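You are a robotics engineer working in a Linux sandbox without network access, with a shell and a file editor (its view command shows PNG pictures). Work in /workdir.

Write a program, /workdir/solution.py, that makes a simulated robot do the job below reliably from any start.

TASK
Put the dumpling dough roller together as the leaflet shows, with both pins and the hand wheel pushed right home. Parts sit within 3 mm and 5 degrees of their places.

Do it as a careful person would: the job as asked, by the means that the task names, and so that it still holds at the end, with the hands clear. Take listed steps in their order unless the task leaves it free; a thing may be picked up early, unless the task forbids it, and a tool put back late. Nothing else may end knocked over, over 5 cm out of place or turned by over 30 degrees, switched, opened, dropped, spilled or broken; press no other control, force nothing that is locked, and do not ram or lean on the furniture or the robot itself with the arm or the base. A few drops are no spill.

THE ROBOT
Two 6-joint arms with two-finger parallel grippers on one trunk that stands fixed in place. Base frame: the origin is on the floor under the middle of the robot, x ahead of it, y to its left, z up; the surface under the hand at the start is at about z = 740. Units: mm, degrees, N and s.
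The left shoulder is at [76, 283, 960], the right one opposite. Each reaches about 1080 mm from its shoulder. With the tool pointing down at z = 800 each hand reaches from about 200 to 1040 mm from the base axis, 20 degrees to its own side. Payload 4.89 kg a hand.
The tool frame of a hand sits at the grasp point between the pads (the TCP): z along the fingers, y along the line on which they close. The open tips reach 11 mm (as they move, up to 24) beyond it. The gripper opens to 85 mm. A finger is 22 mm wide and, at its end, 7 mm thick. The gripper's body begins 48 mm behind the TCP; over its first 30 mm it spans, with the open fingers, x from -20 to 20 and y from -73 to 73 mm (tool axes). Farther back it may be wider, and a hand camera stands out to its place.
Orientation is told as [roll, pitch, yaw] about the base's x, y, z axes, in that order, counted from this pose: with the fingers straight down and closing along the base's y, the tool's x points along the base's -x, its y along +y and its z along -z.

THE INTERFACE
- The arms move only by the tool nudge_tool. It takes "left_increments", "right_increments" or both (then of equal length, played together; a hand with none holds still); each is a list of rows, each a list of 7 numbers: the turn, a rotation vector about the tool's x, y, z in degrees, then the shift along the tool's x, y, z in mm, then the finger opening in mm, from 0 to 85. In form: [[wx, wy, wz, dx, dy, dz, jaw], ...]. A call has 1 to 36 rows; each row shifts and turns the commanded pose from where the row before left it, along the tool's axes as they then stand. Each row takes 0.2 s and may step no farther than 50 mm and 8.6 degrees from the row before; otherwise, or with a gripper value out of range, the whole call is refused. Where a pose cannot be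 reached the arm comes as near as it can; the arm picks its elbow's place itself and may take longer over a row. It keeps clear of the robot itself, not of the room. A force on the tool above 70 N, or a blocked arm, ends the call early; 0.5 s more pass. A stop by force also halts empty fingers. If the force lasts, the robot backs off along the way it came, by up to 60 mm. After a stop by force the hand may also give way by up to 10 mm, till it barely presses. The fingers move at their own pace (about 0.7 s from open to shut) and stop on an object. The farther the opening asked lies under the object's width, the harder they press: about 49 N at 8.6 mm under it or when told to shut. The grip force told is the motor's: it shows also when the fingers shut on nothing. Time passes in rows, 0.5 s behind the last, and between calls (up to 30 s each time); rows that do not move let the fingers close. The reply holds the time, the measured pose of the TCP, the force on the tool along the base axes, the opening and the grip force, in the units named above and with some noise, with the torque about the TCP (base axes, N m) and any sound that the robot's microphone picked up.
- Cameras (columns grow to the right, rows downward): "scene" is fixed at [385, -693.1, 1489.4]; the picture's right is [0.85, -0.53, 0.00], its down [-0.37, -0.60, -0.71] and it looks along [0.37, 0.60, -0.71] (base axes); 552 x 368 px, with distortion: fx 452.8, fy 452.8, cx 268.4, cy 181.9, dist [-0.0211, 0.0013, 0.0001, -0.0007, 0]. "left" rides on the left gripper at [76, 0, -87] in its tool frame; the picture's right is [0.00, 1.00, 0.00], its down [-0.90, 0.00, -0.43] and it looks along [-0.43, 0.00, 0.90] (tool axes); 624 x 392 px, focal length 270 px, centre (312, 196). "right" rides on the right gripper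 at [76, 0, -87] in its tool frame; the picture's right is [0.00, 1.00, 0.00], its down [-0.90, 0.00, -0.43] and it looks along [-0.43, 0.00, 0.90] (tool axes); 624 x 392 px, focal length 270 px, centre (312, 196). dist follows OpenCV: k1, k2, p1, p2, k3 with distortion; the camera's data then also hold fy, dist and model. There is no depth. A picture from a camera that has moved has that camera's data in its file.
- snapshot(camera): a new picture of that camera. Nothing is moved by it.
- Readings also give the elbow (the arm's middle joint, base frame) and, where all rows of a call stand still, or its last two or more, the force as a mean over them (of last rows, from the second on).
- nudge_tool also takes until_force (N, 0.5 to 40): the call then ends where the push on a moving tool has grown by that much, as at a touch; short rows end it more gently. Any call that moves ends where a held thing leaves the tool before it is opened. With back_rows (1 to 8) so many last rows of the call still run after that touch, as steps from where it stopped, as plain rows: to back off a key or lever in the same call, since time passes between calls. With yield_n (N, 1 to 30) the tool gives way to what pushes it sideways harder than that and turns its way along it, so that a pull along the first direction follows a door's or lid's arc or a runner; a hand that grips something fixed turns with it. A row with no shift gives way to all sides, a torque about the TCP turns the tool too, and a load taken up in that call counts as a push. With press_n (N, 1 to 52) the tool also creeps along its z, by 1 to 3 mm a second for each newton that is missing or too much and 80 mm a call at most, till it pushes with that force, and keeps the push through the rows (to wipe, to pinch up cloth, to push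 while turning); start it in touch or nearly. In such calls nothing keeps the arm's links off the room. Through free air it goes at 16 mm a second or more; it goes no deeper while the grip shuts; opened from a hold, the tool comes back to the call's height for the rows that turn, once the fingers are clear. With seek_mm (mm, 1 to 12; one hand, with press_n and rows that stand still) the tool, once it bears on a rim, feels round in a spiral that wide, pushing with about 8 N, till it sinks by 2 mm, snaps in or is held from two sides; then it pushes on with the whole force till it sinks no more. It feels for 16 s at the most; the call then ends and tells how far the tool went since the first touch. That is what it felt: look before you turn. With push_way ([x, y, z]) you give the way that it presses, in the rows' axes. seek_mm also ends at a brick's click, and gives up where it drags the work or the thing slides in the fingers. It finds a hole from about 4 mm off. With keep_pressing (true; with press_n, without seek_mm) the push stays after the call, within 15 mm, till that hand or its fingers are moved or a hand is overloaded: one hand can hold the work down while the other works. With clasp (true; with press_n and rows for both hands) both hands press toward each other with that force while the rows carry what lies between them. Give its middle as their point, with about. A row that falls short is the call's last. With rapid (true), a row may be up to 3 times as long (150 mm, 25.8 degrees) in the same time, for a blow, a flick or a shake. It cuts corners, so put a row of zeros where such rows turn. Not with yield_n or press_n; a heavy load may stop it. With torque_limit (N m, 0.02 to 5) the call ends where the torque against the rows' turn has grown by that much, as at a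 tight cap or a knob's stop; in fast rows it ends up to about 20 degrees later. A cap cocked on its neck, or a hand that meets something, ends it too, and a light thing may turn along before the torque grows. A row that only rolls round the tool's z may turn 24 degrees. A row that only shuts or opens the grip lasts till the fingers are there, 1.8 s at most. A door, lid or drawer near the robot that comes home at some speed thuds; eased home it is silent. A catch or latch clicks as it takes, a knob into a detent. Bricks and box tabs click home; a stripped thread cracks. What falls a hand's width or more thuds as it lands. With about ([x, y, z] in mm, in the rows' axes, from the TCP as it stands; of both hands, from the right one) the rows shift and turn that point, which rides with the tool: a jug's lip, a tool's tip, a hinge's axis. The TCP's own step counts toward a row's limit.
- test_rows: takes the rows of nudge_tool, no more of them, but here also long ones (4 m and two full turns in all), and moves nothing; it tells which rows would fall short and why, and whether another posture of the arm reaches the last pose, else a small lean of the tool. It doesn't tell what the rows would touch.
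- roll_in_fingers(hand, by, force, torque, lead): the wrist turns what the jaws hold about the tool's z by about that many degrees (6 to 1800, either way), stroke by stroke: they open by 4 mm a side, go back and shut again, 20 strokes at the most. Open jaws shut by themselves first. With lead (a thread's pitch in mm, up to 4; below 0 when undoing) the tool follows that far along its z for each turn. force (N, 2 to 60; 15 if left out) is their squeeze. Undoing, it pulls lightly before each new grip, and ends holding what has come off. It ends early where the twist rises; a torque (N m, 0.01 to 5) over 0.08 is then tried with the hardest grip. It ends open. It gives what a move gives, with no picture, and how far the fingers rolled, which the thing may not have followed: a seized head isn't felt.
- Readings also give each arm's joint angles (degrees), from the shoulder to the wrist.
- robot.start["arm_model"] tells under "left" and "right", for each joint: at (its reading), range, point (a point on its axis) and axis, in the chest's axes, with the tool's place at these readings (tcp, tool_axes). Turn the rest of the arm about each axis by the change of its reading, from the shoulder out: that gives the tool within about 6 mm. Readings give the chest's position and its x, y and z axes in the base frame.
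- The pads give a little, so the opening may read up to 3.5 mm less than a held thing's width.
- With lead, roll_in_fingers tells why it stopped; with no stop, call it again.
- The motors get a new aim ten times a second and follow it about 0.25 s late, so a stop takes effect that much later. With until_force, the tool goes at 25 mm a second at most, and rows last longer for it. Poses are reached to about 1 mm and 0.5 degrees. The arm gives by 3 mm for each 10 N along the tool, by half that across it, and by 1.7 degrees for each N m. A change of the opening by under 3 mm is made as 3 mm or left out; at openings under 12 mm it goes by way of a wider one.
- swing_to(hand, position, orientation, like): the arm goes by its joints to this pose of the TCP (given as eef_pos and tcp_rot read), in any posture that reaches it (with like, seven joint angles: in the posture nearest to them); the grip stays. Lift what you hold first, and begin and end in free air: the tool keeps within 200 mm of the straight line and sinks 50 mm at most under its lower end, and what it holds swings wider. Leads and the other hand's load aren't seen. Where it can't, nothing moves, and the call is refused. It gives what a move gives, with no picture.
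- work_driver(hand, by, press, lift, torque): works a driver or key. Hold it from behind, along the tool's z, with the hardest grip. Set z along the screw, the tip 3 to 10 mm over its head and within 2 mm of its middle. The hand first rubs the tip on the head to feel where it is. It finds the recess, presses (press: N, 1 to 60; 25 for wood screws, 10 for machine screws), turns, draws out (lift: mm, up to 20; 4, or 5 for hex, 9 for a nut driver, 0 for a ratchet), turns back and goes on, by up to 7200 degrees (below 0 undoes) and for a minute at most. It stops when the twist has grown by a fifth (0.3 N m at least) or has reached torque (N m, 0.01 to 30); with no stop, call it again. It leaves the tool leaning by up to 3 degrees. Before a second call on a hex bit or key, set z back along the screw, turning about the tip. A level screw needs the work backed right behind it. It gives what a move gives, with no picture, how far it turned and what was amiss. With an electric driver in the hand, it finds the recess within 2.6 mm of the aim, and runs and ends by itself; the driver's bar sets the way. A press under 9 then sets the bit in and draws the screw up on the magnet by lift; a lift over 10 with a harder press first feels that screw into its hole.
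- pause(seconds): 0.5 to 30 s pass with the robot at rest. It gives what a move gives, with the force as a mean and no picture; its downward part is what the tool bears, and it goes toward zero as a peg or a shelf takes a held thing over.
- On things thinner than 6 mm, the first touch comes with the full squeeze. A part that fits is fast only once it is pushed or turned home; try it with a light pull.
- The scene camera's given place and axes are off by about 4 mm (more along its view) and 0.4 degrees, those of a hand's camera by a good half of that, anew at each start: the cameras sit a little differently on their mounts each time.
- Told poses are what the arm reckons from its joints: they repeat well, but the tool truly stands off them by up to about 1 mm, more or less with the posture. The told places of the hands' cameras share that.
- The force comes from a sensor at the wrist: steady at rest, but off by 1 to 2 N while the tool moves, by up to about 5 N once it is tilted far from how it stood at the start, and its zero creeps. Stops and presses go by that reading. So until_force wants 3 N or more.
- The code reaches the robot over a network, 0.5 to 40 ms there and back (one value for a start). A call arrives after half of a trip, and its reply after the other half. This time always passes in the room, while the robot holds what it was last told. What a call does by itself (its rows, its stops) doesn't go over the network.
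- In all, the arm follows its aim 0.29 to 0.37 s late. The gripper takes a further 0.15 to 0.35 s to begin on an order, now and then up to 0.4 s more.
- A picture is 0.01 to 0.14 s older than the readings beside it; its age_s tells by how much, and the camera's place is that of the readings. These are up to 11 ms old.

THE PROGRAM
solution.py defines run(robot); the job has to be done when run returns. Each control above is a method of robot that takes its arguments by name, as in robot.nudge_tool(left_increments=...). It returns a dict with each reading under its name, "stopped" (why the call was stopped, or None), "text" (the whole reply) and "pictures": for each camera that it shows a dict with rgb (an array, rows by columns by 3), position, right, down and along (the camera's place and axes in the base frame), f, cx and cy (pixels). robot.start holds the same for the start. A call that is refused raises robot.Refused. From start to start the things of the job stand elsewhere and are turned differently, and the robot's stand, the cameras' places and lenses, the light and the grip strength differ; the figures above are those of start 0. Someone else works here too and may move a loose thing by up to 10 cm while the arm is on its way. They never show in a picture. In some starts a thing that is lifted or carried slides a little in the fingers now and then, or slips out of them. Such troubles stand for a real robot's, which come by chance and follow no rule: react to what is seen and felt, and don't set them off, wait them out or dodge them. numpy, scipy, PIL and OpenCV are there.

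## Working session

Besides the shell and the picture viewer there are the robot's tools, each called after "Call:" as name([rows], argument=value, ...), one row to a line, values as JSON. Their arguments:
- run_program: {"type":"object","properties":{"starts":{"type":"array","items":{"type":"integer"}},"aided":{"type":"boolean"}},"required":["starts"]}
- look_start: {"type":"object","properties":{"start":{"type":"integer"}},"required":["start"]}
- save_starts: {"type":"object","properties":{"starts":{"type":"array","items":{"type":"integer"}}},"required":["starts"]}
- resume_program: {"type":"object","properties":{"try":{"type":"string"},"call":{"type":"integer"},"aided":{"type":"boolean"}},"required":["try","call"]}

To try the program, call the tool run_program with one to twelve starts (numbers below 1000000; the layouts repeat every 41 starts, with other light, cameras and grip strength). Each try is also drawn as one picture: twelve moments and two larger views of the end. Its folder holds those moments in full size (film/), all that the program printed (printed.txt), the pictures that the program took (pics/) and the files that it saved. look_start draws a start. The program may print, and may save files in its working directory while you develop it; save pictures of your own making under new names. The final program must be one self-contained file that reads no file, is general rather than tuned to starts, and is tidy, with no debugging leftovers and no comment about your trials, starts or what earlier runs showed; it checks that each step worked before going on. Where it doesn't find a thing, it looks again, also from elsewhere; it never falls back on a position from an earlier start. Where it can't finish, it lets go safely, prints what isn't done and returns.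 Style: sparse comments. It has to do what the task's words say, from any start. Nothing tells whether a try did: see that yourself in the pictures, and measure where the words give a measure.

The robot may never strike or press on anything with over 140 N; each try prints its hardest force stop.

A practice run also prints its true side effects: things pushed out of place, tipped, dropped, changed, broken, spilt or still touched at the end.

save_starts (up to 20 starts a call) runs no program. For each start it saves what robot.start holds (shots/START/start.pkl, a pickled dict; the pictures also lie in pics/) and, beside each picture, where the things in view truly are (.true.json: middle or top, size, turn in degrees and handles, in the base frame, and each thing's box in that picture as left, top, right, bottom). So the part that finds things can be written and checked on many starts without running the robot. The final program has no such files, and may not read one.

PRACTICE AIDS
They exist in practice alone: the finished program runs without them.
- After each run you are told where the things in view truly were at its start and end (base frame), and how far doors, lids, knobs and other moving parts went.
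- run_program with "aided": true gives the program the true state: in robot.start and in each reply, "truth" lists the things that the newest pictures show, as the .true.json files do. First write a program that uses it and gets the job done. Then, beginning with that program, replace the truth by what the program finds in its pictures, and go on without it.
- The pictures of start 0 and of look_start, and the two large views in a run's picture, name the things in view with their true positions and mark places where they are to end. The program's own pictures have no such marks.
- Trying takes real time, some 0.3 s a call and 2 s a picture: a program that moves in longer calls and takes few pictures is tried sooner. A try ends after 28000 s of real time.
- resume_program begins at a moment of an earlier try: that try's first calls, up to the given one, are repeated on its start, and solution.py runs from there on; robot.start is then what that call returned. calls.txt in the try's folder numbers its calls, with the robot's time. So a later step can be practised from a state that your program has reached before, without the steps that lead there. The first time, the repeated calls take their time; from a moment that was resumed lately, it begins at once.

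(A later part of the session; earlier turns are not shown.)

View /workdir/pics/m.png

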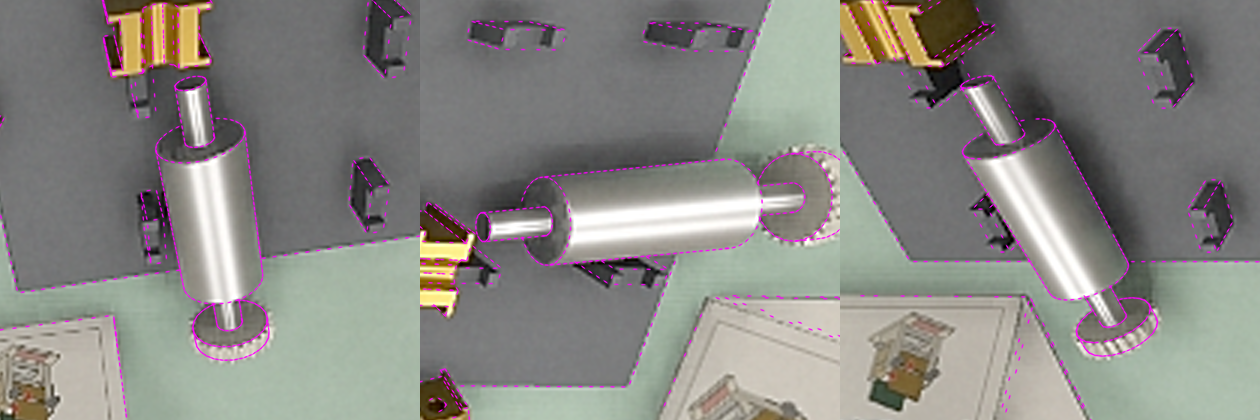

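```bash
cd /workdir && wc -l src/* && cat src/h_job.py
```

```text
  183 src/a_geom.py
   99 src/b_models.py
   90 src/c_kin.py
   84 src/d_arm.py
  436 src/e_see.py
  368 src/f_plan.py
  185 src/g_bench.py
  318 src/h_job.py
 1763 total


# ---------------------------------------------------------------- the job

EDGE_ON = ("green", "yellow", "wheel")
PECKS = [(0, 0), (0, 0)] + [(r * np.cos(a), r * np.sin(a)) for r, n in ((0.7, 6), (1.3, 8)) for a in np.arange(n) * 4.4]


class Job(Bench):
    def pick(self, move, part):
        arm, before = move.arm, part.T
        self.travel(arm, part.T @ move.pull @ move.G @ shift(z=-BACK_OFF))
        arm.go(jaw=move.opening)
        score = self.sight(part, [self.look(arm)], ON_TABLE)
        note("  pick", score, part.score, inv(before) @ part.T)  #DEV
        if score < 0.62 * part.score:
            part.T = before
            raise Trouble(f"the {part.kind} part is not where it was")
        if np.any(np.greater(apart(before, part.T), (4, 6))):
            return
        grip = part.T @ move.pull @ move.G
        above = grip @ shift(z=8 - BACK_OFF)
        self.failed.append((arm, grip))
        arm.go(above)
        if not arm.go(grip, until_force=7) and apart(arm.pose, grip)[0] > 2.5:
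            note("  pick stopped", inv(grip) @ arm.pose, arm.force)  #DEV
            arm.go(above)
            raise Trouble("the fingers met something")
        arm.go(jaw=move.width - 12, rest=2, free=False)
        arm.load, arm.hold, arm.grip = part, inv(move.G), move
        if not self.holds(arm):
            note("  closed", arm.width, move.width, inv(grip) @ arm.pose, arm.force)  #DEV
            arm.load = None
            arm.go(jaw=move.opening, rest=2)
            arm.go(above)
            raise Trouble("the grip missed")
        if not arm.go(moved(arm.aim, 30 * Z), step=8):
            raise Trouble("the part could not be lifted")
        note("  lifted", arm.width - move.width, arm.force)  #DEV

    def holds(self, arm):
        return max(arm.grip.width - 4.5, 1.5) < arm.width < arm.grip.width + 2.5

    def in_hand(self, arm):
        """Sets the held part where the pads allow it to be, and tells how far it may have slid, in the tool's axes."""
        part, G = arm.load, arm.grip.G
        if part.kind == "tray" or part.kind == "wheel" and arm.grip.width > 13:
            part.T = arm.pose @ arm.hold
            return 2, 0.4, 2, 1.5, 3, 1.5
        part.T = arm.pose @ twist(untwist(arm.hold @ G) * (1, 0, 1, 0, 1, 0)) @ inv(G)
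        return 2, 0.1, 2, 0.12, 3, 0.15

    def let_go(self, arm, spare, back):
        arm.load.T, arm.load = arm.pose @ arm.hold, None
        arm.go(jaw=arm.grip.width + spare, rest=3, free=False)
        arm.go(arm.aim @ back, step=12)

    def lay_down(self, move):
        arm, part = move.arm, move.arm.load
        self.travel(arm, moved(move.target, 30 * Z) @ inv(arm.hold))
        picture = self.look(arm)
        self.sight(part, [picture], self.in_hand(arm), arm.pose)
        arm.hold = inv(arm.pose) @ part.T
        down = move.target @ inv(arm.hold)
        arm.go(moved(down, 20 * Z))
        arm.go(moved(down, -8 * Z), until_force=4, step=5, free=False)
        note("  laid", inv(move.target) @ arm.pose @ arm.hold, arm.force)  #DEV
        if (arm.pose - down)[2, 3] > 6:
            arm.go(moved(down, 30 * Z))
            raise Trouble("something lies where the part was to be set down")
        self.let_go(arm, 10, shift(z=-BACK_OFF))
        self.sight(part, [self.look(arm)], (3, 3, 1, 3, 3, 4))
        note("  lies", inv(move.target) @ part.T)  #DEV

    def follow_shaft(self, seat, F, pictures):
        """Turns the wheel's seat with the square end of the roller."""
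        roller = next(t for t in self.things if t.kind == "square")
        roller.T, before = F @ inv(self.frame.T) @ roller.T, seat.T
        score = self.sight(roller, pictures, (1, 0.4, 0.4, 12, 0.2, 0.2), pose(roller.T[:3, 3], F[:3, :3]))
        seen = untwist(inv(F) @ roller.T)
        roll = (heading((inv(F) @ roller.T)[1:3, 1]) + 45) % 90 - 45
        seat.T = pose(seat.T[:3, 3]) @ turn(X, roll)
        roller.T = self.frame.T @ shift(seen[0], 0, seat.T[2, 3]) @ turn(X, roll)
        note("  shaft", score, seen, roll)  #DEV
        return (heading((inv(before) @ seat.T)[1:3, 1]) + 45) % 90 - 45

    def insert(self, move, seat):
        arm, eye, part = move.arm, self.other(move.arm), move.arm.load
        F, inside, planned = self.frame.T, inv(self.frame.T) @ move.target, inv(move.G)
        watchers, across, goal = [arm], np.eye(3)[seat.way == 0], move.short or -6

        def tool(short, aside=(0, 0)):
            return F @ moved(inside, np.dot(aside, across) - short * seat.way) @ inv(arm.hold)

        def left():
            return (inside - inv(F) @ arm.pose @ arm.hold)[:3, 3] @ seat.way

        def slide(short, **options):
            arm.go(moved(arm.aim, (left() - short) * F[:3, :3] @ seat.way), free=False, **options)

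        self.travel(arm, tool(seat.travel))
        for attempt, aside in enumerate(PECKS):
            if attempt == (0 if seat.kind in EDGE_ON else 3):
                marks = apply(move.target, part.shape.marks)
                ahead = marks @ F[:3, :3] @ seat.way
                marks = np.vstack([marks[ahead >= np.median(ahead)] - seat.travel * F[:3, :3] @ seat.way, marks[::4]])
                watchers += [eye] * self.post(eye, part, marks, arm.pose[:3, 1], [tool(move.short)])
            for _ in range(3):
                pictures = [self.look(a) for a in watchers]
                F, score = self.measure(part, self.in_hand(arm), arm.pose, pictures)
                arm.hold = inv(arm.pose) @ part.T
                if seat.kind == "wheel":
                    inside = inside @ turn(X, self.follow_shaft(seat, F, pictures))
                if np.any(np.greater(apart(arm.hold, planned), (5, 7))):
                    note("  SLID", arm.hold @ inv(planned))  #DEV
                    return
                if seat.kind == "tray":
                    # the hand has little room between the posts, so it keeps its planned lean
                    arm.hold = pose(arm.hold[:3, 3], planned[:3, :3])
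                if np.all(np.less(apart(arm.pose, tool(seat.travel)), (4, 2))):
                    break
                arm.go(tool(seat.travel), rest=2)
            if seat.kind == "tray":
                arm.go(tool(seat.travel - 4), rest=2)
                arm.go(tool(14), until_force=5, step=10, free=False)
            arm.go(tool(min(left(), seat.travel) - 4, aside), rest=2, until_force=8)
            arm.aim = arm.pose
            arm.go(tool(goal, aside), until_force=5, step=10, free=False)
            note("  in", left(), move.short, F[:3, :3].T @ arm.force, inv(F @ inside) @ arm.pose @ arm.hold)  #DEV
            if move.short + 2 < left() and seat.kind not in EDGE_ON and attempt % 3 == (seat.kind != "tray") and self.holds(arm):
                arm.feel(F[:3, :3] @ seat.way, 2.5)
                note("  felt", left(), F[:3, :3].T @ arm.force, inv(F @ inside) @ arm.pose @ arm.hold)  #DEV
            if move.short + 2 < left() < seat.depth - 2 and seat.kind != "tray":
                slide(goal, until_force=12, yield_n=3, step=5)
                note("  on", left(), F[:3, :3].T @ arm.force, inv(F @ inside) @ arm.pose @ arm.hold)  #DEV
            if not self.holds(arm):
                raise Trouble("the part left the fingers")
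            if left() < move.short + 2:
                break
            slide(seat.travel, step=10)
        else:
            raise Trouble(f"the {seat.name} does not go in")
        if left() < move.short - 1.5 and move.short:
            slide(move.short, step=5)
        if seat.kind == "pin" and not move.short:
            slide(-10, until_force=15, step=2)
        self.let_go(arm, 5, move.back)
        self.make_fast(seat, part, inside, watchers)

    def inspect(self, seat, part, inside, watchers):
        """The frame's pose, how far the part is short of its seat, and how well the pictures bear that out."""
        marks, F = apply(self.frame.T @ inside, part.shape.marks), self.frame.T
        if min(unseen(marks, apply(a.pose, CAMERA[:3, 3]), self.besides(part)) for a in watchers) > 0.8:
            self.post(watchers[0], part, marks, F[:3, 0] if seat.way[0] == 0 else F[:3, 1])
        pictures, fits, shown = [self.look(a) for a in watchers], [], (inside - inv(F) @ part.T)[:3, 3] @ seat.way
        spread = np.r_[0.5 + 3 * np.abs(seat.way), 10 if seat.kind == "wheel" else 1, 1, 1]
        for short in np.linspace(0, shown, int(max(shown, 0) / 7) + 1 + int(shown > 3)):
            part.T = self.frame.T @ moved(inside, -short * seat.way)
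            F, score = self.measure(part, spread, pose(part.T[:3, 3], self.frame.T[:3, :3]), pictures)
            fits.append((score, F, inv(F) @ part.T))
        score, F, seen = max(fits, key=lambda found: found[0])
        part.T, part.score = self.frame.T @ seen, score
        note("  seated", [round(f[0], 2) for f in fits], np.r_[(seen - inside)[:3, 3], untwist(seen @ inv(inside))[3:]])  #DEV
        return F, (inside - seen)[:3, 3] @ seat.way, score

    def make_fast(self, seat, part, inside, watchers):
        """Checks a part that has been let go in its seat, and pushes it home where it is short."""
        for attempt in range(4):
            F, short, score = self.inspect(seat, part, inside, watchers)
            if score < 0.3:
                self.things.remove(part)
                raise Trouble(f"the {seat.name} is not to be seen in its place")
            if short < (1.2 if seat.kind in ("pin", "wheel") else 2.4):
                part.built, seat.part = True, part
                return
            if attempt == 3 or seat.kind == "tray":
                return
            watchers = self.push(seat, part, F, short, 10 + 8 * attempt)

    def push(self, seat, part, F, short, force):
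        way = F[:3, :3] @ seat.way
        for arm, opening, T in itertools.islice(pushes(self.arms, part, F @ seat.T, way, short, self.things), 1):
            start, eye = moved(T, -(short + 7) * way), self.other(arm)
            note("  push", arm.hand, inv(F @ seat.T) @ T, force)  #DEV
            self.park(eye)
            self.travel(arm, start @ shift(z=-BACK_OFF))
            arm.go(jaw=opening)
            arm.go(start, until_force=6)
            # the wheel takes its roller along, so it is pushed no farther than its place
            arm.go(moved(T, (force / 8 + 4 * (seat.kind != "wheel")) * way), until_force=force, step=2, rest=2, free=False)
            note("  pushed", (arm.pose - T)[:3, 3] @ way, bool(arm.stopped), F[:3, :3].T @ arm.force)  #DEV
            part.T = moved(part.T, (short + min((arm.pose - T)[:3, 3] @ way, 0)) * way)
            arm.go(start, start @ shift(z=-BACK_OFF), step=10)
            marks, side = apply(part.T, part.shape.marks), np.cross(way, Z if abs(way[2]) < 0.7 else F[:3, 1])
            return [arm] + [eye] * self.post(eye, part, marks, side)
        raise Trouble(f"the {seat.name} cannot be pushed home")

    def advance(self, seat):
        """Takes the next step toward filling the seat: a pick, a setting down to grip anew, or the putting in."""
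        keep(self, seat.name)  #DEV
        held, options = [arm.load for arm in self.arms if arm.load], []
        for part in held or [t for t in self.things if t.kind == seat.kind and not t.built]:
            if not held:
                upright(part)
            options.append((*plan(self.arms, part, seat, self.frame.T @ seat.T, self.frame.T[:3, :3] @ seat.way,
                                  self.things, self.top, self.failed), part))
        cost, move, part = min(options, key=lambda option: option[0], default=(0, None, None))
        if not move:
            raise Trouble(f"no grip serves for the {seat.name}" if part else f"the {seat.name} is not to be seen")
        note(" " * bool(held) + seat.name, cost, move.arm.hand, "short", move.short, *[] if held else ["at", part.T[:3, 3], "G", move.G])  #DEV
        self.park(self.other(move.arm))
        if not held:
            self.pick(move, part)
        elif move.short is None:
            self.lay_down(move)
        else:
            self.insert(move, seat)

    def recover(self):
        for arm in self.arms:
            if arm.load and not self.holds(arm):
                self.things.remove(arm.load)
                arm.load = None
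                arm.go(jaw=arm.grip.width + 8, rest=2)
            self.park(arm)
        self.survey()

    def fill(self, seat):
        self.failed, troubles = [], 0
        for _ in range(24):
            try:
                self.advance(seat)
            except Trouble as trouble:
                note("TROUBLE", trouble)  #DEV
                troubles += 1
                if troubles > 3:
                    raise
                self.recover()
            if seat.part:
                return
        raise Trouble(f"the {seat.name} does not stay in its place")

    def drag_frame(self, arm, tools):
        """Takes the frame by two posts, raises that side a little and draws it along like a barrow."""
        self.park(self.other(arm))
        G = inv(self.frame.T) @ tools[0]
        self.travel(arm, tools[0] @ shift(z=-BACK_OFF))
        arm.go(jaw=85)
        score = self.sight(self.frame, [self.look(arm)], BY_FRAME)
        note("  frame", score, inv(tools[0]) @ self.frame.T @ G)  #DEV
        if score > 0.5 and arm.go(self.frame.T @ G, until_force=7):
            arm.go(jaw=POSTS_WIDTH - 15, rest=3, free=False)
            if abs(arm.width - POSTS_WIDTH) < 3:
                arm.go(moved(arm.aim, 9 * Z), step=3, rest=2, free=False)
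                arm.go(*[moved(T, 9 * Z) for T in tools[1:]], step=8, rest=2, free=False)
                note("  dragged", inv(tools[-1]) @ arm.pose, arm.force, arm.stopped)  #DEV
                arm.aim = arm.pose
                arm.go(moved(arm.aim, (tools[0] - arm.aim)[2, 3] * Z), step=2, rest=2, yield_n=5, free=False)
                note("  down", inv(tools[-1]) @ arm.pose, arm.force, arm.stopped)  #DEV
                self.move_frame(arm.pose @ inv(G))
            arm.go(jaw=85, rest=3, free=False)
        arm.go(arm.aim @ shift(z=-BACK_OFF), step=10)
        self.park(arm)
        self.survey()

    def make_room(self):
        """Moves the frame where it stands too far off, or too close to the leaflet, to be built up."""
        for _ in range(3):
            now = awkwardness(self.arms, self.frame.T, self.things, self.top)
            note("awkward", now)  #DEV
            if now.max(initial=0) < 7:
                return
            options = [(awkwardness(self.arms, goal, self.things, self.top).sum() + k, goal, arm, tools)
                       for k, (goal, arm, tools) in enumerate(itertools.islice(drags(self.arms, self.frame, self.things), 4))]
            note("  options", *[x for o in options for x in (o[0], untwist(o[1])[[0, 1, 5]])])  #DEV
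            cost, _, arm, tools = min(options, key=lambda option: option[0], default=(np.inf,) * 4)
            if cost > now.sum() - 5:
                return
            self.drag_frame(arm, tools)

    def assemble(self):
        self.survey()
        self.make_room()
        for seat in self.seats:
            if not seat.part:
                self.fill(seat)

    def finish(self):
        """Sets down whatever is held and takes both hands away."""
        for arm in self.arms:
            if arm.load:
                self.set_aside(arm)
            self.park(arm)

    def set_aside(self, arm):
        part = arm.load
        level = pose(rot=(arm.pose @ arm.hold)[:3, :3])
        for place in spare_places(part.kind, self.besides(part), self.top)[::12]:
            down = shift(*place[:2, 3]) @ resting(part.kind, level) @ inv(arm.hold)
            way = self.way_to(arm, moved(down, 40 * Z))
            if way:
                self.travel(arm, way[-1], way)
                break
        arm.go(moved(arm.aim, (TABLE - 5 - apply(arm.pose @ arm.hold, part.shape.corners)[:, 2].min()) * Z), until_force=4, step=10, free=False)
        self.let_go(arm, 10, shift(z=-BACK_OFF))


def run(robot):
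    job = Job(robot)
    for steps in (job.assemble, job.finish):
        try:
            steps()
        except (Trouble, robot.Refused) as trouble:
            note("GAVE UP", trouble)  #DEV
            print(f"Stopped: {trouble}.")
    undone = [seat.name for seat in job.seats if not seat.part]
    print(f"Not in place: {', '.join(undone)}." if undone else "The dough roller is assembled.")
    keep(job, "end")  #DEV
```

```bash
cd /workdir && cat src/a_geom.py src/b_models.py src/c_kin.py src/d_arm.py
```

```text
"""Assembles the dumpling dough roller with two arms and their hand cameras."""
import functools
import itertools
from collections import Counter

import cv2
import numpy as np
from scipy import ndimage
from scipy.spatial import ConvexHull
from scipy.spatial.transform import Rotation

X, Y, Z = np.eye(3)
HANDS = ("left", "right")


# ---------------------------------------------------------------- poses

def unit(v):
    return v / np.maximum(np.linalg.norm(v, axis=-1, keepdims=True), 1e-9)


def pose(p=(0, 0, 0), rot=np.eye(3)):
    T = np.eye(4)
    T[:3, :3], T[:3, 3] = rot, p
    return T


def shift(x=0.0, y=0.0, z=0.0):
    return pose((x, y, z))


def turn(axis, degrees):
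    return pose(rot=Rotation.from_rotvec(np.radians(degrees) * np.asarray(axis, float)).as_matrix())


def twist(v):
    """Pose from a shift (mm) and a rotation vector (degrees)."""
    return pose(v[:3], Rotation.from_rotvec(np.radians(v[3:])).as_matrix())


def untwist(T):
    return np.r_[T[:3, 3], np.degrees(Rotation.from_matrix(T[:3, :3]).as_rotvec())]


def inv(T):
    return pose(-T[:3, :3].T @ T[:3, 3], T[:3, :3].T)


def apply(T, pts):
    return np.asarray(pts, float) @ T[:3, :3].T + T[:3, 3]


def moved(T, by):
    return pose(T[:3, 3] + by, T[:3, :3])


def apart(A, B):
    v = untwist(inv(A) @ B)
    return np.linalg.norm(v[:3]), np.linalg.norm(v[3:])


def between(A, B, t):
    v = untwist(inv(A) @ B)
    return A @ twist(v * t)


def heading(v):
    return np.degrees(np.arctan2(v[1], v[0]))


def angle(a, b):
    return np.degrees(np.arccos(np.clip(unit(a) @ unit(b), -1, 1)))


def swing(a, b):
    """The least rotation that takes direction a to direction b."""
    return turn(unit(np.cross(a, b)), angle(a, b))


# ---------------------------------------------------------------- shapes

def box(xs, ys, zs):
    return np.array(list(itertools.product(xs, ys, zs)), float)


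def ring(axis, at, radius, centre=(0, 0), sides=24):
    t = (np.arange(sides) + 0.5) * 2 * np.pi / sides
    flat = np.c_[centre[0] + radius * np.cos(t), centre[1] + radius * np.sin(t)]
    return np.insert(flat, axis, at, axis=1)


def lathe(axis, profile, centre=(0, 0), sides=24):
    return np.vstack([ring(axis, at, r, centre, sides) for at, r in profile])


def prism(axis, ends, outline):
    return np.vstack([np.insert(np.array(outline, float), axis, at, axis=1) for at in ends])


def loop(pts):
    return np.vstack([pts, pts[:1]])


def oblong(axis, at, us, vs):
    return loop(prism(axis, [at], [(us[0], vs[0]), (us[1], vs[0]), (us[1], vs[1]), (us[0], vs[1])]))


def along_line(a, b, spacing):
    n = max(1, int(round(np.linalg.norm(b - a) / spacing)))
    return a + (np.arange(n)[:, None] + 0.5) / n * (b - a)


class Shape:
    """A union of convex solids, with points along its edges and along drawn lines."""

    def __init__(self, solids, lines=(), spacing=3.0):
        self.solids, planes, rows = [], [], []
        for pts in solids:
            hull = ConvexHull(pts)
            self.solids.append(pts[hull.vertices])
            planes.append(hull.equations[np.unique(hull.equations.round(4) + 0.0, axis=0, return_index=True)[1]])
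            normals = hull.equations[:, :3]
            for i, k in np.ndindex(hull.neighbors.shape):
                j = hull.neighbors[i, k]
                if i < j and normals[i] @ normals[j] < 0.9999:
                    a, b = pts[np.delete(hull.simplices[i], k)]
                    rows += [np.r_[p, unit(b - a), normals[i], normals[j]] for p in along_line(a, b, spacing)]
        self.planes = np.vstack(planes)
        self.first = np.cumsum([0] + [len(p) for p in planes[:-1]])
        self.corners = np.vstack(self.solids)
        self.low, self.high = self.corners.min(0), self.corners.max(0)
        self.middle = (self.low + self.high) / 2
        self.radius = np.linalg.norm(self.corners - self.middle, axis=1).max()
        rows = np.array(rows)
        self.skin = np.vstack([rows[:, :3], self.corners])
        p, t, n1, n2 = np.split(rows, 4, axis=1)
        sharp = (n1 * n2).sum(1) < 0.75
        # an edge of one solid is an edge of the union unless a neighbour continues it flush or buries it
        filled = sum(self.distance(p + 0.1 * (np.cos(a) * n1 + np.sin(a) * np.cross(t, n1))) < 0
                     for a in (np.arange(12) + 0.5) * np.pi / 6)
        keep = np.where(sharp, (filled != 6) & (filled < 12), filled <= 6)
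        drawn = np.array([np.r_[q, unit(b - a), np.zeros(6)] for line in lines
                          for a, b in zip(line, line[1:]) for q in along_line(a, b, spacing)]).reshape(-1, 12)
        self.points, self.tangents, self.side1, self.side2 = np.split(np.vstack([rows[keep], drawn]), 4, axis=1)
        self.sharp = np.r_[sharp[keep], np.ones(len(drawn), bool)]
        self.coloured = np.ones(len(self.points), bool)

    def distance(self, pts):
        """A lower bound of each point's distance; negative inside."""
        return np.maximum.reduceat(pts @ self.planes[:, :3].T + self.planes[:, 3], self.first, axis=1).min(1)

    def hides(self, eye, pts, margin=-0.15):
        start = self.planes[:, :3] @ eye + self.planes[:, 3] - margin
        rate = (pts - eye) @ self.planes[:, :3].T
        rate[np.abs(rate) < 1e-9] = 1e-9
        t = -start / rate
        enter = np.maximum.reduceat(np.where(rate < 0, t, 0), self.first, axis=1)
        leave = np.minimum.reduceat(np.where(rate > 0, t, 1), self.first, axis=1)
        return (np.maximum(enter, 0) < np.minimum(leave, 1)).any(1)

    def rim(self, eye):
        ray = eye - self.points
        return (ray * self.side1).sum(1) * (ray * self.side2).sum(1) < 0

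    def inside(self):
        pts = np.random.default_rng(0).uniform(self.low, self.high, (4000, 3))
        return pts[self.distance(pts) < 0][:70]

    def sparse(self):
        return np.vstack([self.inside[:30], self.skin[::len(self.skin) // 250 + 1]])

    def marks(self):
        return self.skin[::len(self.skin) // 40 + 1]

    def beside(self, T):
        """Points just outside the footprint of the shape when it stands at T."""
        corners, back = apply(T, self.corners), inv(T)
        pts = np.random.default_rng(0).uniform(corners.min(0) - (14, 14, 0), corners.max(0) + (14, 14, 0), (3000, 3))
        pts = pts[self.distance(apply(back, pts)) < 14]
        return pts[~self.hides(apply(back, 1e5 * Z), apply(back, pts - 300 * Z), 4.0)][:70]


# ---------------------------------------------------------------- the parts, each turned as it is built in
# Frame axes: x toward the hand wheel, y away from the label, z up.

def frame_shape():
    solids = [box((-70, 70), (-75, 75), (0, 8))]
    solids += [box((-70, 70), (s * 30.5, s * 75), (8, 11)) for s in (-1, 1)]
    lines = [oblong(2, 11.0, (-45, 45), (-72, -42.3))]
    for sx in (-1, 1):
        solids.append(box((sx * 43.2, sx * 70), (-30.5, 30.5), (8, 11)))
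        solids.append(box((sx * 47.3, sx * 65), (-37.9, 37.9), (11, 50)))
        solids.append(box((sx * 47.3, sx * 65), (-16.75, 16.75), (50, 55.7)))
        for sy in (-1, 1):
            solids.append(box((sx * 51, sx * 65), (sy * 16.75, sy * 37.9), (50, 146.7)))
            solids.append(box((sx * 47.3, sx * 51), (sy * 16.75, sy * 27.2), (50, 146.7)))
            solids.append(box((sx * 47.3, sx * 51), (sy * 33, sy * 37.9), (50, 146.7)))
            lines += [loop(ring(1, sy * y, 4.8, (sx * 56.2, 134.8), 10)) for y in (16.75, 37.9)]
    return Shape(solids, lines)


def block_shape(height, seats, hole=None):
    """Seats: -1 for a half-round seat below, 1 for one on top."""
    h = height / 2
    solids = [box((-12.4, 12.4), (s * 7.5, s * 15.9), (-h, h)) for s in (-1, 1)]
    solids += [box((sx * 9.9, sx * 12.4), (sy * 15.9, sy * 20.8), (-h, h)) for sx in (-1, 1) for sy in (-1, 1)]
    arc = np.radians([0, 36, 72, 108, 144, 180])
    for a, b in zip(arc, arc[1:]):
        solids.append(prism(0, (-12.4, 12.4), [(7.5 * np.cos(t), s * (h - 7.5 * np.sin(t) * (s in seats)))
                                               for t in (a, b) for s in (-1, 1)]))
    lines = [loop(ring(1, y, 4.9, (0, hole), 10)) for y in (-15.9, 15.9) if hole is not None]
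    return Shape(solids, lines, spacing=2.0)


def roller_shape(square):
    solids = [lathe(0, [(-41.6, 21), (41.6, 21)], sides=32), lathe(0, [(-82, 20.5), (-72, 20.5)]),
              lathe(0, [(-72, 7), (-41.6, 7)], sides=16), lathe(0, [(41.6, 7), (74.5 if square else 70, 7)], sides=16)]
    if square:
        solids.append(np.vstack([box((74.5, 97.5), (-5, 5), (-5, 5)), box([100], (-3.5, 3.5), (-3.5, 3.5))]))
    return Shape(solids)


def pin_shape():
    shape = Shape([lathe(1, [(-54.5, 11.7), (-28.5, 11.7)]), lathe(1, [(-28.5, 4), (47, 4), (54.5, 2)], sides=16)], spacing=2.0)
    shape.inside, shape.coloured = box([0], np.arange(-25, 52, 2), [0]), shape.points[:, 1] > -28
    return shape


def tray_shape():
    def outline(z, inset):
        x, y = 42.5 - inset, 29 - inset
        return [(x, y, z), (-x, y, z), (-x, -y, z), (x, -y, z)]

    rims = np.array([outline(-12, 1.2), outline(11, 0), outline(11, 2.5), outline(-12, 3.7)])
    walls = [rims[:, [k, k - 1]].reshape(-1, 3) for k in range(4)]
    return Shape(walls + [np.array(outline(-12, 3.7) + outline(-10, 3.6))])


def plate_shape(window):
    lo, hi = window
    return Shape([box((-50, 50), (-2, 2), (-59, lo)), box((-50, 50), (-2, 2), (hi, 59))]
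                 + [box((s * 41, s * 50), (-2, 2), (lo, hi)) for s in (-1, 1)])


def wheel_shape():
    handle = lathe(0, [(7.4, 5.8), (42, 8.8), (48.5, 8), (51.5, 5)], (0, -43), 16)
    hole = [oblong(0, x, (-5.5, 5.5), (-5.5, 5.5)) for x in (-10.5, 10.5)]
    return Shape([lathe(0, [(-4.5, 59.5), (7.4, 59.5)], sides=48), lathe(0, [(-10.5, 15), (10.5, 15)]), handle], hole)


def board_shape(holders=()):
    return Shape([box((-125, 125), (-155, 155), (0, 7))]
                 + [box((x - dx, x + dx), (y - dy, y + dy), (7, top)) for x, y, dx, dy, top in holders], spacing=6.0)


def leaflet_shape():
    return Shape([prism(0, (-210, 210), [(-96, 0), (50, 268), (53, 266), (-91, 0)]), box((-210, 210), (-94, 94), (0, 2)),
                  prism(0, (-122, 122), [(-94, 0), (30, 228), (89, 0)])], spacing=8.0)


ROLLER_HOLDERS = [(x, y, 4, 13, 37) for x in (-63, 45.5) for y in (35, 115)]
OTHER_HOLDERS = ([(x, y, 9, 3, 27) for x in (40, 98) for y in (-113, -63.5)] + [(x, -137, 5, 5, 15) for x in (40, 98)]
                 + [(x, y, 6, 7.5, 27) for x in (-100, -30) for y in (0, 90)] + [(55, y, 13, 6, 47) for y in (52, 118)])
SHAPES = {"frame": frame_shape(), "tray": tray_shape(), "low": block_shape(16, [1]),
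          "tall": block_shape(44, [-1, 1]), "drilled": block_shape(30, [-1], 3.8),
          "square": roller_shape(True), "plain": roller_shape(False), "pin": pin_shape(),
          "yellow": plate_shape((-20.5, -9.7)), "green": plate_shape((-29.5, -0.8)), "wheel": wheel_shape(),
          "stand": Shape([prism(0, (-210, 210), [(-96, 0), (50, 268), (94, 0)])], spacing=8.0), "leaflet": leaflet_shape(),
          "board": board_shape(), "left board": board_shape(ROLLER_HOLDERS), "right board": board_shape(OTHER_HOLDERS)}
TABLE = 740.0


class Thing:
    def __init__(self, kind, T, shape=None):
        self.kind, self.T, self.shape, self.score, self.built = kind, T, shape or SHAPES[kind], 0.0, False

    @property
    def middle(self):
        return apply(self.T, self.shape.middle)


# ---------------------------------------------------------------- arms and hands

UPPER_ARM, FOREARM, WRIST_SIDE, WRIST_STEP, WRIST_TO_TCP = 425.0, 392.2, 134.0, 100.0, 242.0
JOINT_LOW = np.array([-100.0, -45, 8, 20, 22, -168])
JOINT_HIGH = np.array([100.0, 105, 155, 215, 158, 168])
DOWN = pose(rot=np.diag([-1.0, 1, -1]))
CAMERA = pose((76, 0, -87), Rotation.from_matrix([[0, -0.9026, -0.4305], [1, 0, 0], [0, -0.4305, 0.9026]]).as_matrix())


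class Chain:
    """Closed-form kinematics of one arm, elbow up. Joint angles are in degrees."""

    def __init__(self, base):
        self.base, self.side = np.array(base, float), np.sign(base[1])

    def joints(self, T):
        """Joint angles for a pose or a stack of poses; NaN out of reach."""
        x, z = T[..., :3, 0], T[..., :3, 2]
        w = T[..., :3, 3] - WRIST_TO_TCP * z - self.base
        with np.errstate(invalid="ignore"):
            yaw = np.arctan2(w[..., 1], w[..., 0]) + np.arcsin(self.side * WRIST_SIDE / np.hypot(w[..., 0], w[..., 1]))
            out = np.stack([np.cos(yaw), np.sin(yaw), 0 * yaw], -1)
            across = np.cross(Z, out)
            step = unit(np.cross(z, across))
            w = w - WRIST_STEP * step
            r, h = (w * out).sum(-1), w[..., 2]
            elbow = np.arccos((r * r + h * h - UPPER_ARM ** 2 - FOREARM ** 2) / (2 * UPPER_ARM * FOREARM))
            lift = np.arctan2(r, h) - np.arctan2(FOREARM * np.sin(elbow), UPPER_ARM + FOREARM * np.cos(elbow))
            pitch = lift + elbow + np.arctan2(step[..., 2], (step * out).sum(-1))
            swivel = np.arccos(-self.side * (z * across).sum(-1))
        roll = self.side * np.arctan2((np.cross(step, x) * z).sum(-1), -(step * x).sum(-1))
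        return np.degrees(np.stack([-self.side * yaw, lift, elbow, pitch, swivel, roll], -1))

    def links(self, q):
        """The elbow, the two wrist points and the tool pose."""
        yaw, lift, elbow, pitch, swivel, roll = np.radians(q)
        out = np.array([np.cos(yaw), -self.side * np.sin(yaw), 0])
        across = np.cross(Z, out)
        a = self.base + UPPER_ARM * (np.sin(lift) * out + np.cos(lift) * Z)
        b = a + FOREARM * (np.sin(lift + elbow) * out + np.cos(lift + elbow) * Z)
        step = np.cos(pitch - lift - elbow) * out + np.sin(pitch - lift - elbow) * Z
        c = b - self.side * WRIST_SIDE * across
        z = np.sin(swivel) * np.cross(across, step) - self.side * np.cos(swivel) * across
        x = -np.cos(roll) * step + self.side * np.sin(roll) * np.cross(z, step)
        return a, b, c, pose(c + WRIST_STEP * step + WRIST_TO_TCP * z, np.c_[x, np.cross(z, x), z])

    def tool(self, q):
        return self.links(q)[3]

    def balls(self, q):
        """Centres and radii of balls that cover the forearm and the wrist."""
        a, b, c, T = self.links(q)
        wrist = apply(T, (0, 0, -WRIST_TO_TCP))
        centres = np.vstack([np.linspace(a, b, 8), np.linspace(b + 0.25 * (b - c), c, 4),
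                             np.linspace(c + 0.3 * (c - wrist), wrist, 4), apply(T, [(0, 0, -200), (0, 0, -270)])])
        return centres, np.r_[np.full(8, 55.0), np.full(10, 50.0)]

    def strain(self, T):
        """A cost that grows toward the ends of the joint ranges and is infinite beyond them."""
        q = self.joints(T)
        slack = np.nan_to_num(np.minimum(q - JOINT_LOW, JOINT_HIGH - q), nan=-1.0)
        cost = (np.clip(1 - slack / [10, 10, 25, 15, 20, 12], 0, 1) ** 2).sum(-1) * 2
        return np.where((slack > 0).all(-1), cost, np.inf)


def tip_reach(opening):
    """How far the finger tips stand beyond the TCP."""
    return np.sqrt(56.0 ** 2 - (opening / 2 - 7) ** 2) - 32.2


def hand_shape(opening, built={}):
    opening = int(round(np.clip(opening, 0, 85)))
    if opening not in built:
        y, tip = opening / 2, tip_reach(opening)
        corner = np.interp(opening, (0, 25, 58, 85), (61, 66, 69, 71)), np.interp(opening, (0, 25, 85), (-60, -66, -86))
        solids = [prism(0, (-16, 16), [(s * a, b) for s in (-1, 1) for a, b in ((19, -48), (43, -78), (38, -100))]),
                  lathe(2, [(-99, 38), (-200, 38)], sides=12), box((-55, -29), (-16, 16), (-121, -84)),
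                  apply(CAMERA, box((-13, 13), (-14, 14), (-26, -1))),
                  prism(1, (-5, 5), [(36, -116), (36, -127), (72, -111), (68, -102)])]
        for s in (-1, 1):
            solids.append(box((-11, 11), (s * y, s * (y + 7.3)), (tip - 37.5, tip)))
            solids.append(box((-8, 8), (s * (y + 7.3), s * (y + 14)), (tip - 42, tip - 6.5)))
            joints = [(y + 5.7, tip - 46), (13.2, -78)]
            solids.append(np.vstack([ring(0, x, 6.2, (s * a, b), 8) for x in (-19.5, 19.5) for a, b in joints]))
            outer = [(y + 6, tip - 41), (y + 30, tip - 43), (y + 33, tip - 50), corner, (corner[0] - 3, corner[1] - 9), (38, -90)]
            solids.append(prism(0, (-14, 14), [(s * a, b) for a, b in outer]))
        built[opening] = Shape(solids, spacing=6.0)
    return built[opening]


class Arm:
    """One arm. `aim` is where its tool stands when nothing pushes on it; rows are reckoned from there."""

    def __init__(self, robot, hand):
        self.robot, self.hand = robot, hand
        self.side = 1 if hand == "left" else -1
        self.chain = Chain(np.add(robot.start["chest position"], (60, 420 * self.side, 0)))
        self.mount, self.skew, self.calibrated = np.eye(4), np.eye(4), False
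        self.tone = table_tone(robot.start["pictures"][hand]["rgb"])
        self.read(robot.start)
        self.aim, self.jaw = self.pose, 85.0
        self.load, self.hold, self.grip = None, None, None

    def read(self, reply):
        def get(name):
            return np.array(reply[f"{self.hand}_{name}"], float)

        self.told = pose(get("eef_pos"), Rotation.from_euler("xyz", get("tcp_rot"), degrees=True).as_matrix()) @ DOWN
        self.pose = self.told @ self.skew
        self.force, self.width, self.stopped = get("wrist_force"), float(get("width")), reply["stopped"]
        for line in reply["text"].split("\n"):  #DEV
            if not line.startswith(("left", "right", "chest", "time")) and "by as much as was asked" not in line: note("  TEXT", line[:200])  #DEV

    def look(self):
        """Takes a picture; from then on the tool's pose is reckoned as that picture has it."""
        picture = Picture(self.robot.snapshot(camera=self.hand)["pictures"][self.hand], self)
        self.skew = inv(self.told) @ picture.tool
        self.aim, self.pose = self.aim @ inv(self.pose) @ picture.tool, picture.tool
        if self.load:
            self.load.T = self.pose @ self.hold
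        return picture

    def bodies(self, T=None):
        """The hand and the forearm as things, with the tool at T or where it is."""
        T = self.pose if T is None else T
        found, q = [Thing("hand", T, hand_shape(self.width))], self.chain.joints(T)
        if np.isfinite(q).all():
            centres, radii = self.chain.balls(q)
            ball = unit(np.delete(box(*[(-1, 0, 1)] * 3), 13, axis=0))
            limbs = [np.vstack([centres[k] + radii[k] * ball for k in ends]) for ends in ((0, 7), (8, 11), (12, 15), (16, 17))]
            found.append(Thing("arm", np.eye(4), Shape(limbs, spacing=40.0)))
        return found

    def go(self, *poses, jaw=None, step=45.0, rest=1, free=True, **options):
        """Moves along straight lines through the poses. False where the move was stopped or fell short."""
        self.jaw = float(np.clip(self.jaw if jaw is None else jaw, 0, 85))
        track = [self.aim]
        for goal in poses:
            start = track[-1]
            mm, degrees = apart(start, goal)
            n = int(max(mm / step, degrees / min(8.0, step / 3))) + 1
            track += [between(start, goal, (k + 1) / n) for k in range(n)]
        if poses and apart(*track[-2:])[0] > 15:
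            track.insert(-1, between(*track[-2:], 0.75))
        track += track[-1:] * rest
        for k in range(0, len(track) - 1, 36):
            part = track[k:k + 37]
            rows = [np.r_[np.roll(untwist(inv(a) @ b), 3), self.jaw].tolist() for a, b in zip(part, part[1:])]
            self.read(self.robot.nudge_tool(**{f"{self.hand}_increments": rows}, **options))
            mm, degrees = apart(part[-1], self.pose)
            if self.stopped or free and (mm > 15 or degrees > 6):
                self.aim = self.pose
                return False
        self.aim = track[-1]
        if free:
            self.aim = between(self.aim, self.pose, 0.5 if mm < 1.5 and degrees < 1 else 1)
        return True

    def feel(self, way, width):
        """Presses lightly along `way` and feels round for the opening."""
        rows = [[0.0] * 6 + [self.jaw]] * 2
        self.read(self.robot.nudge_tool(**{f"{self.hand}_increments": rows}, press_n=8, seek_mm=width,
                                        push_way=(way @ self.pose[:3, :3]).tolist()))
        self.aim = self.pose

    def sweep(self, start, goal):
        """The poses on the way that turns every joint evenly."""
        a, b = self.chain.joints(start), self.chain.joints(goal)
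        if not np.isfinite(a + b).all():
            return [between(start, goal, t) for t in np.linspace(0, 1, 12)[1:]]
        n = int(max(apart(start, goal)[0] / 36, np.abs(a - b).max() / 7, apart(start, goal)[1] / 7)) + 1
        return [self.chain.tool(q) for q in np.linspace(a, b, n + 1)[1:-1]] + [goal]
```

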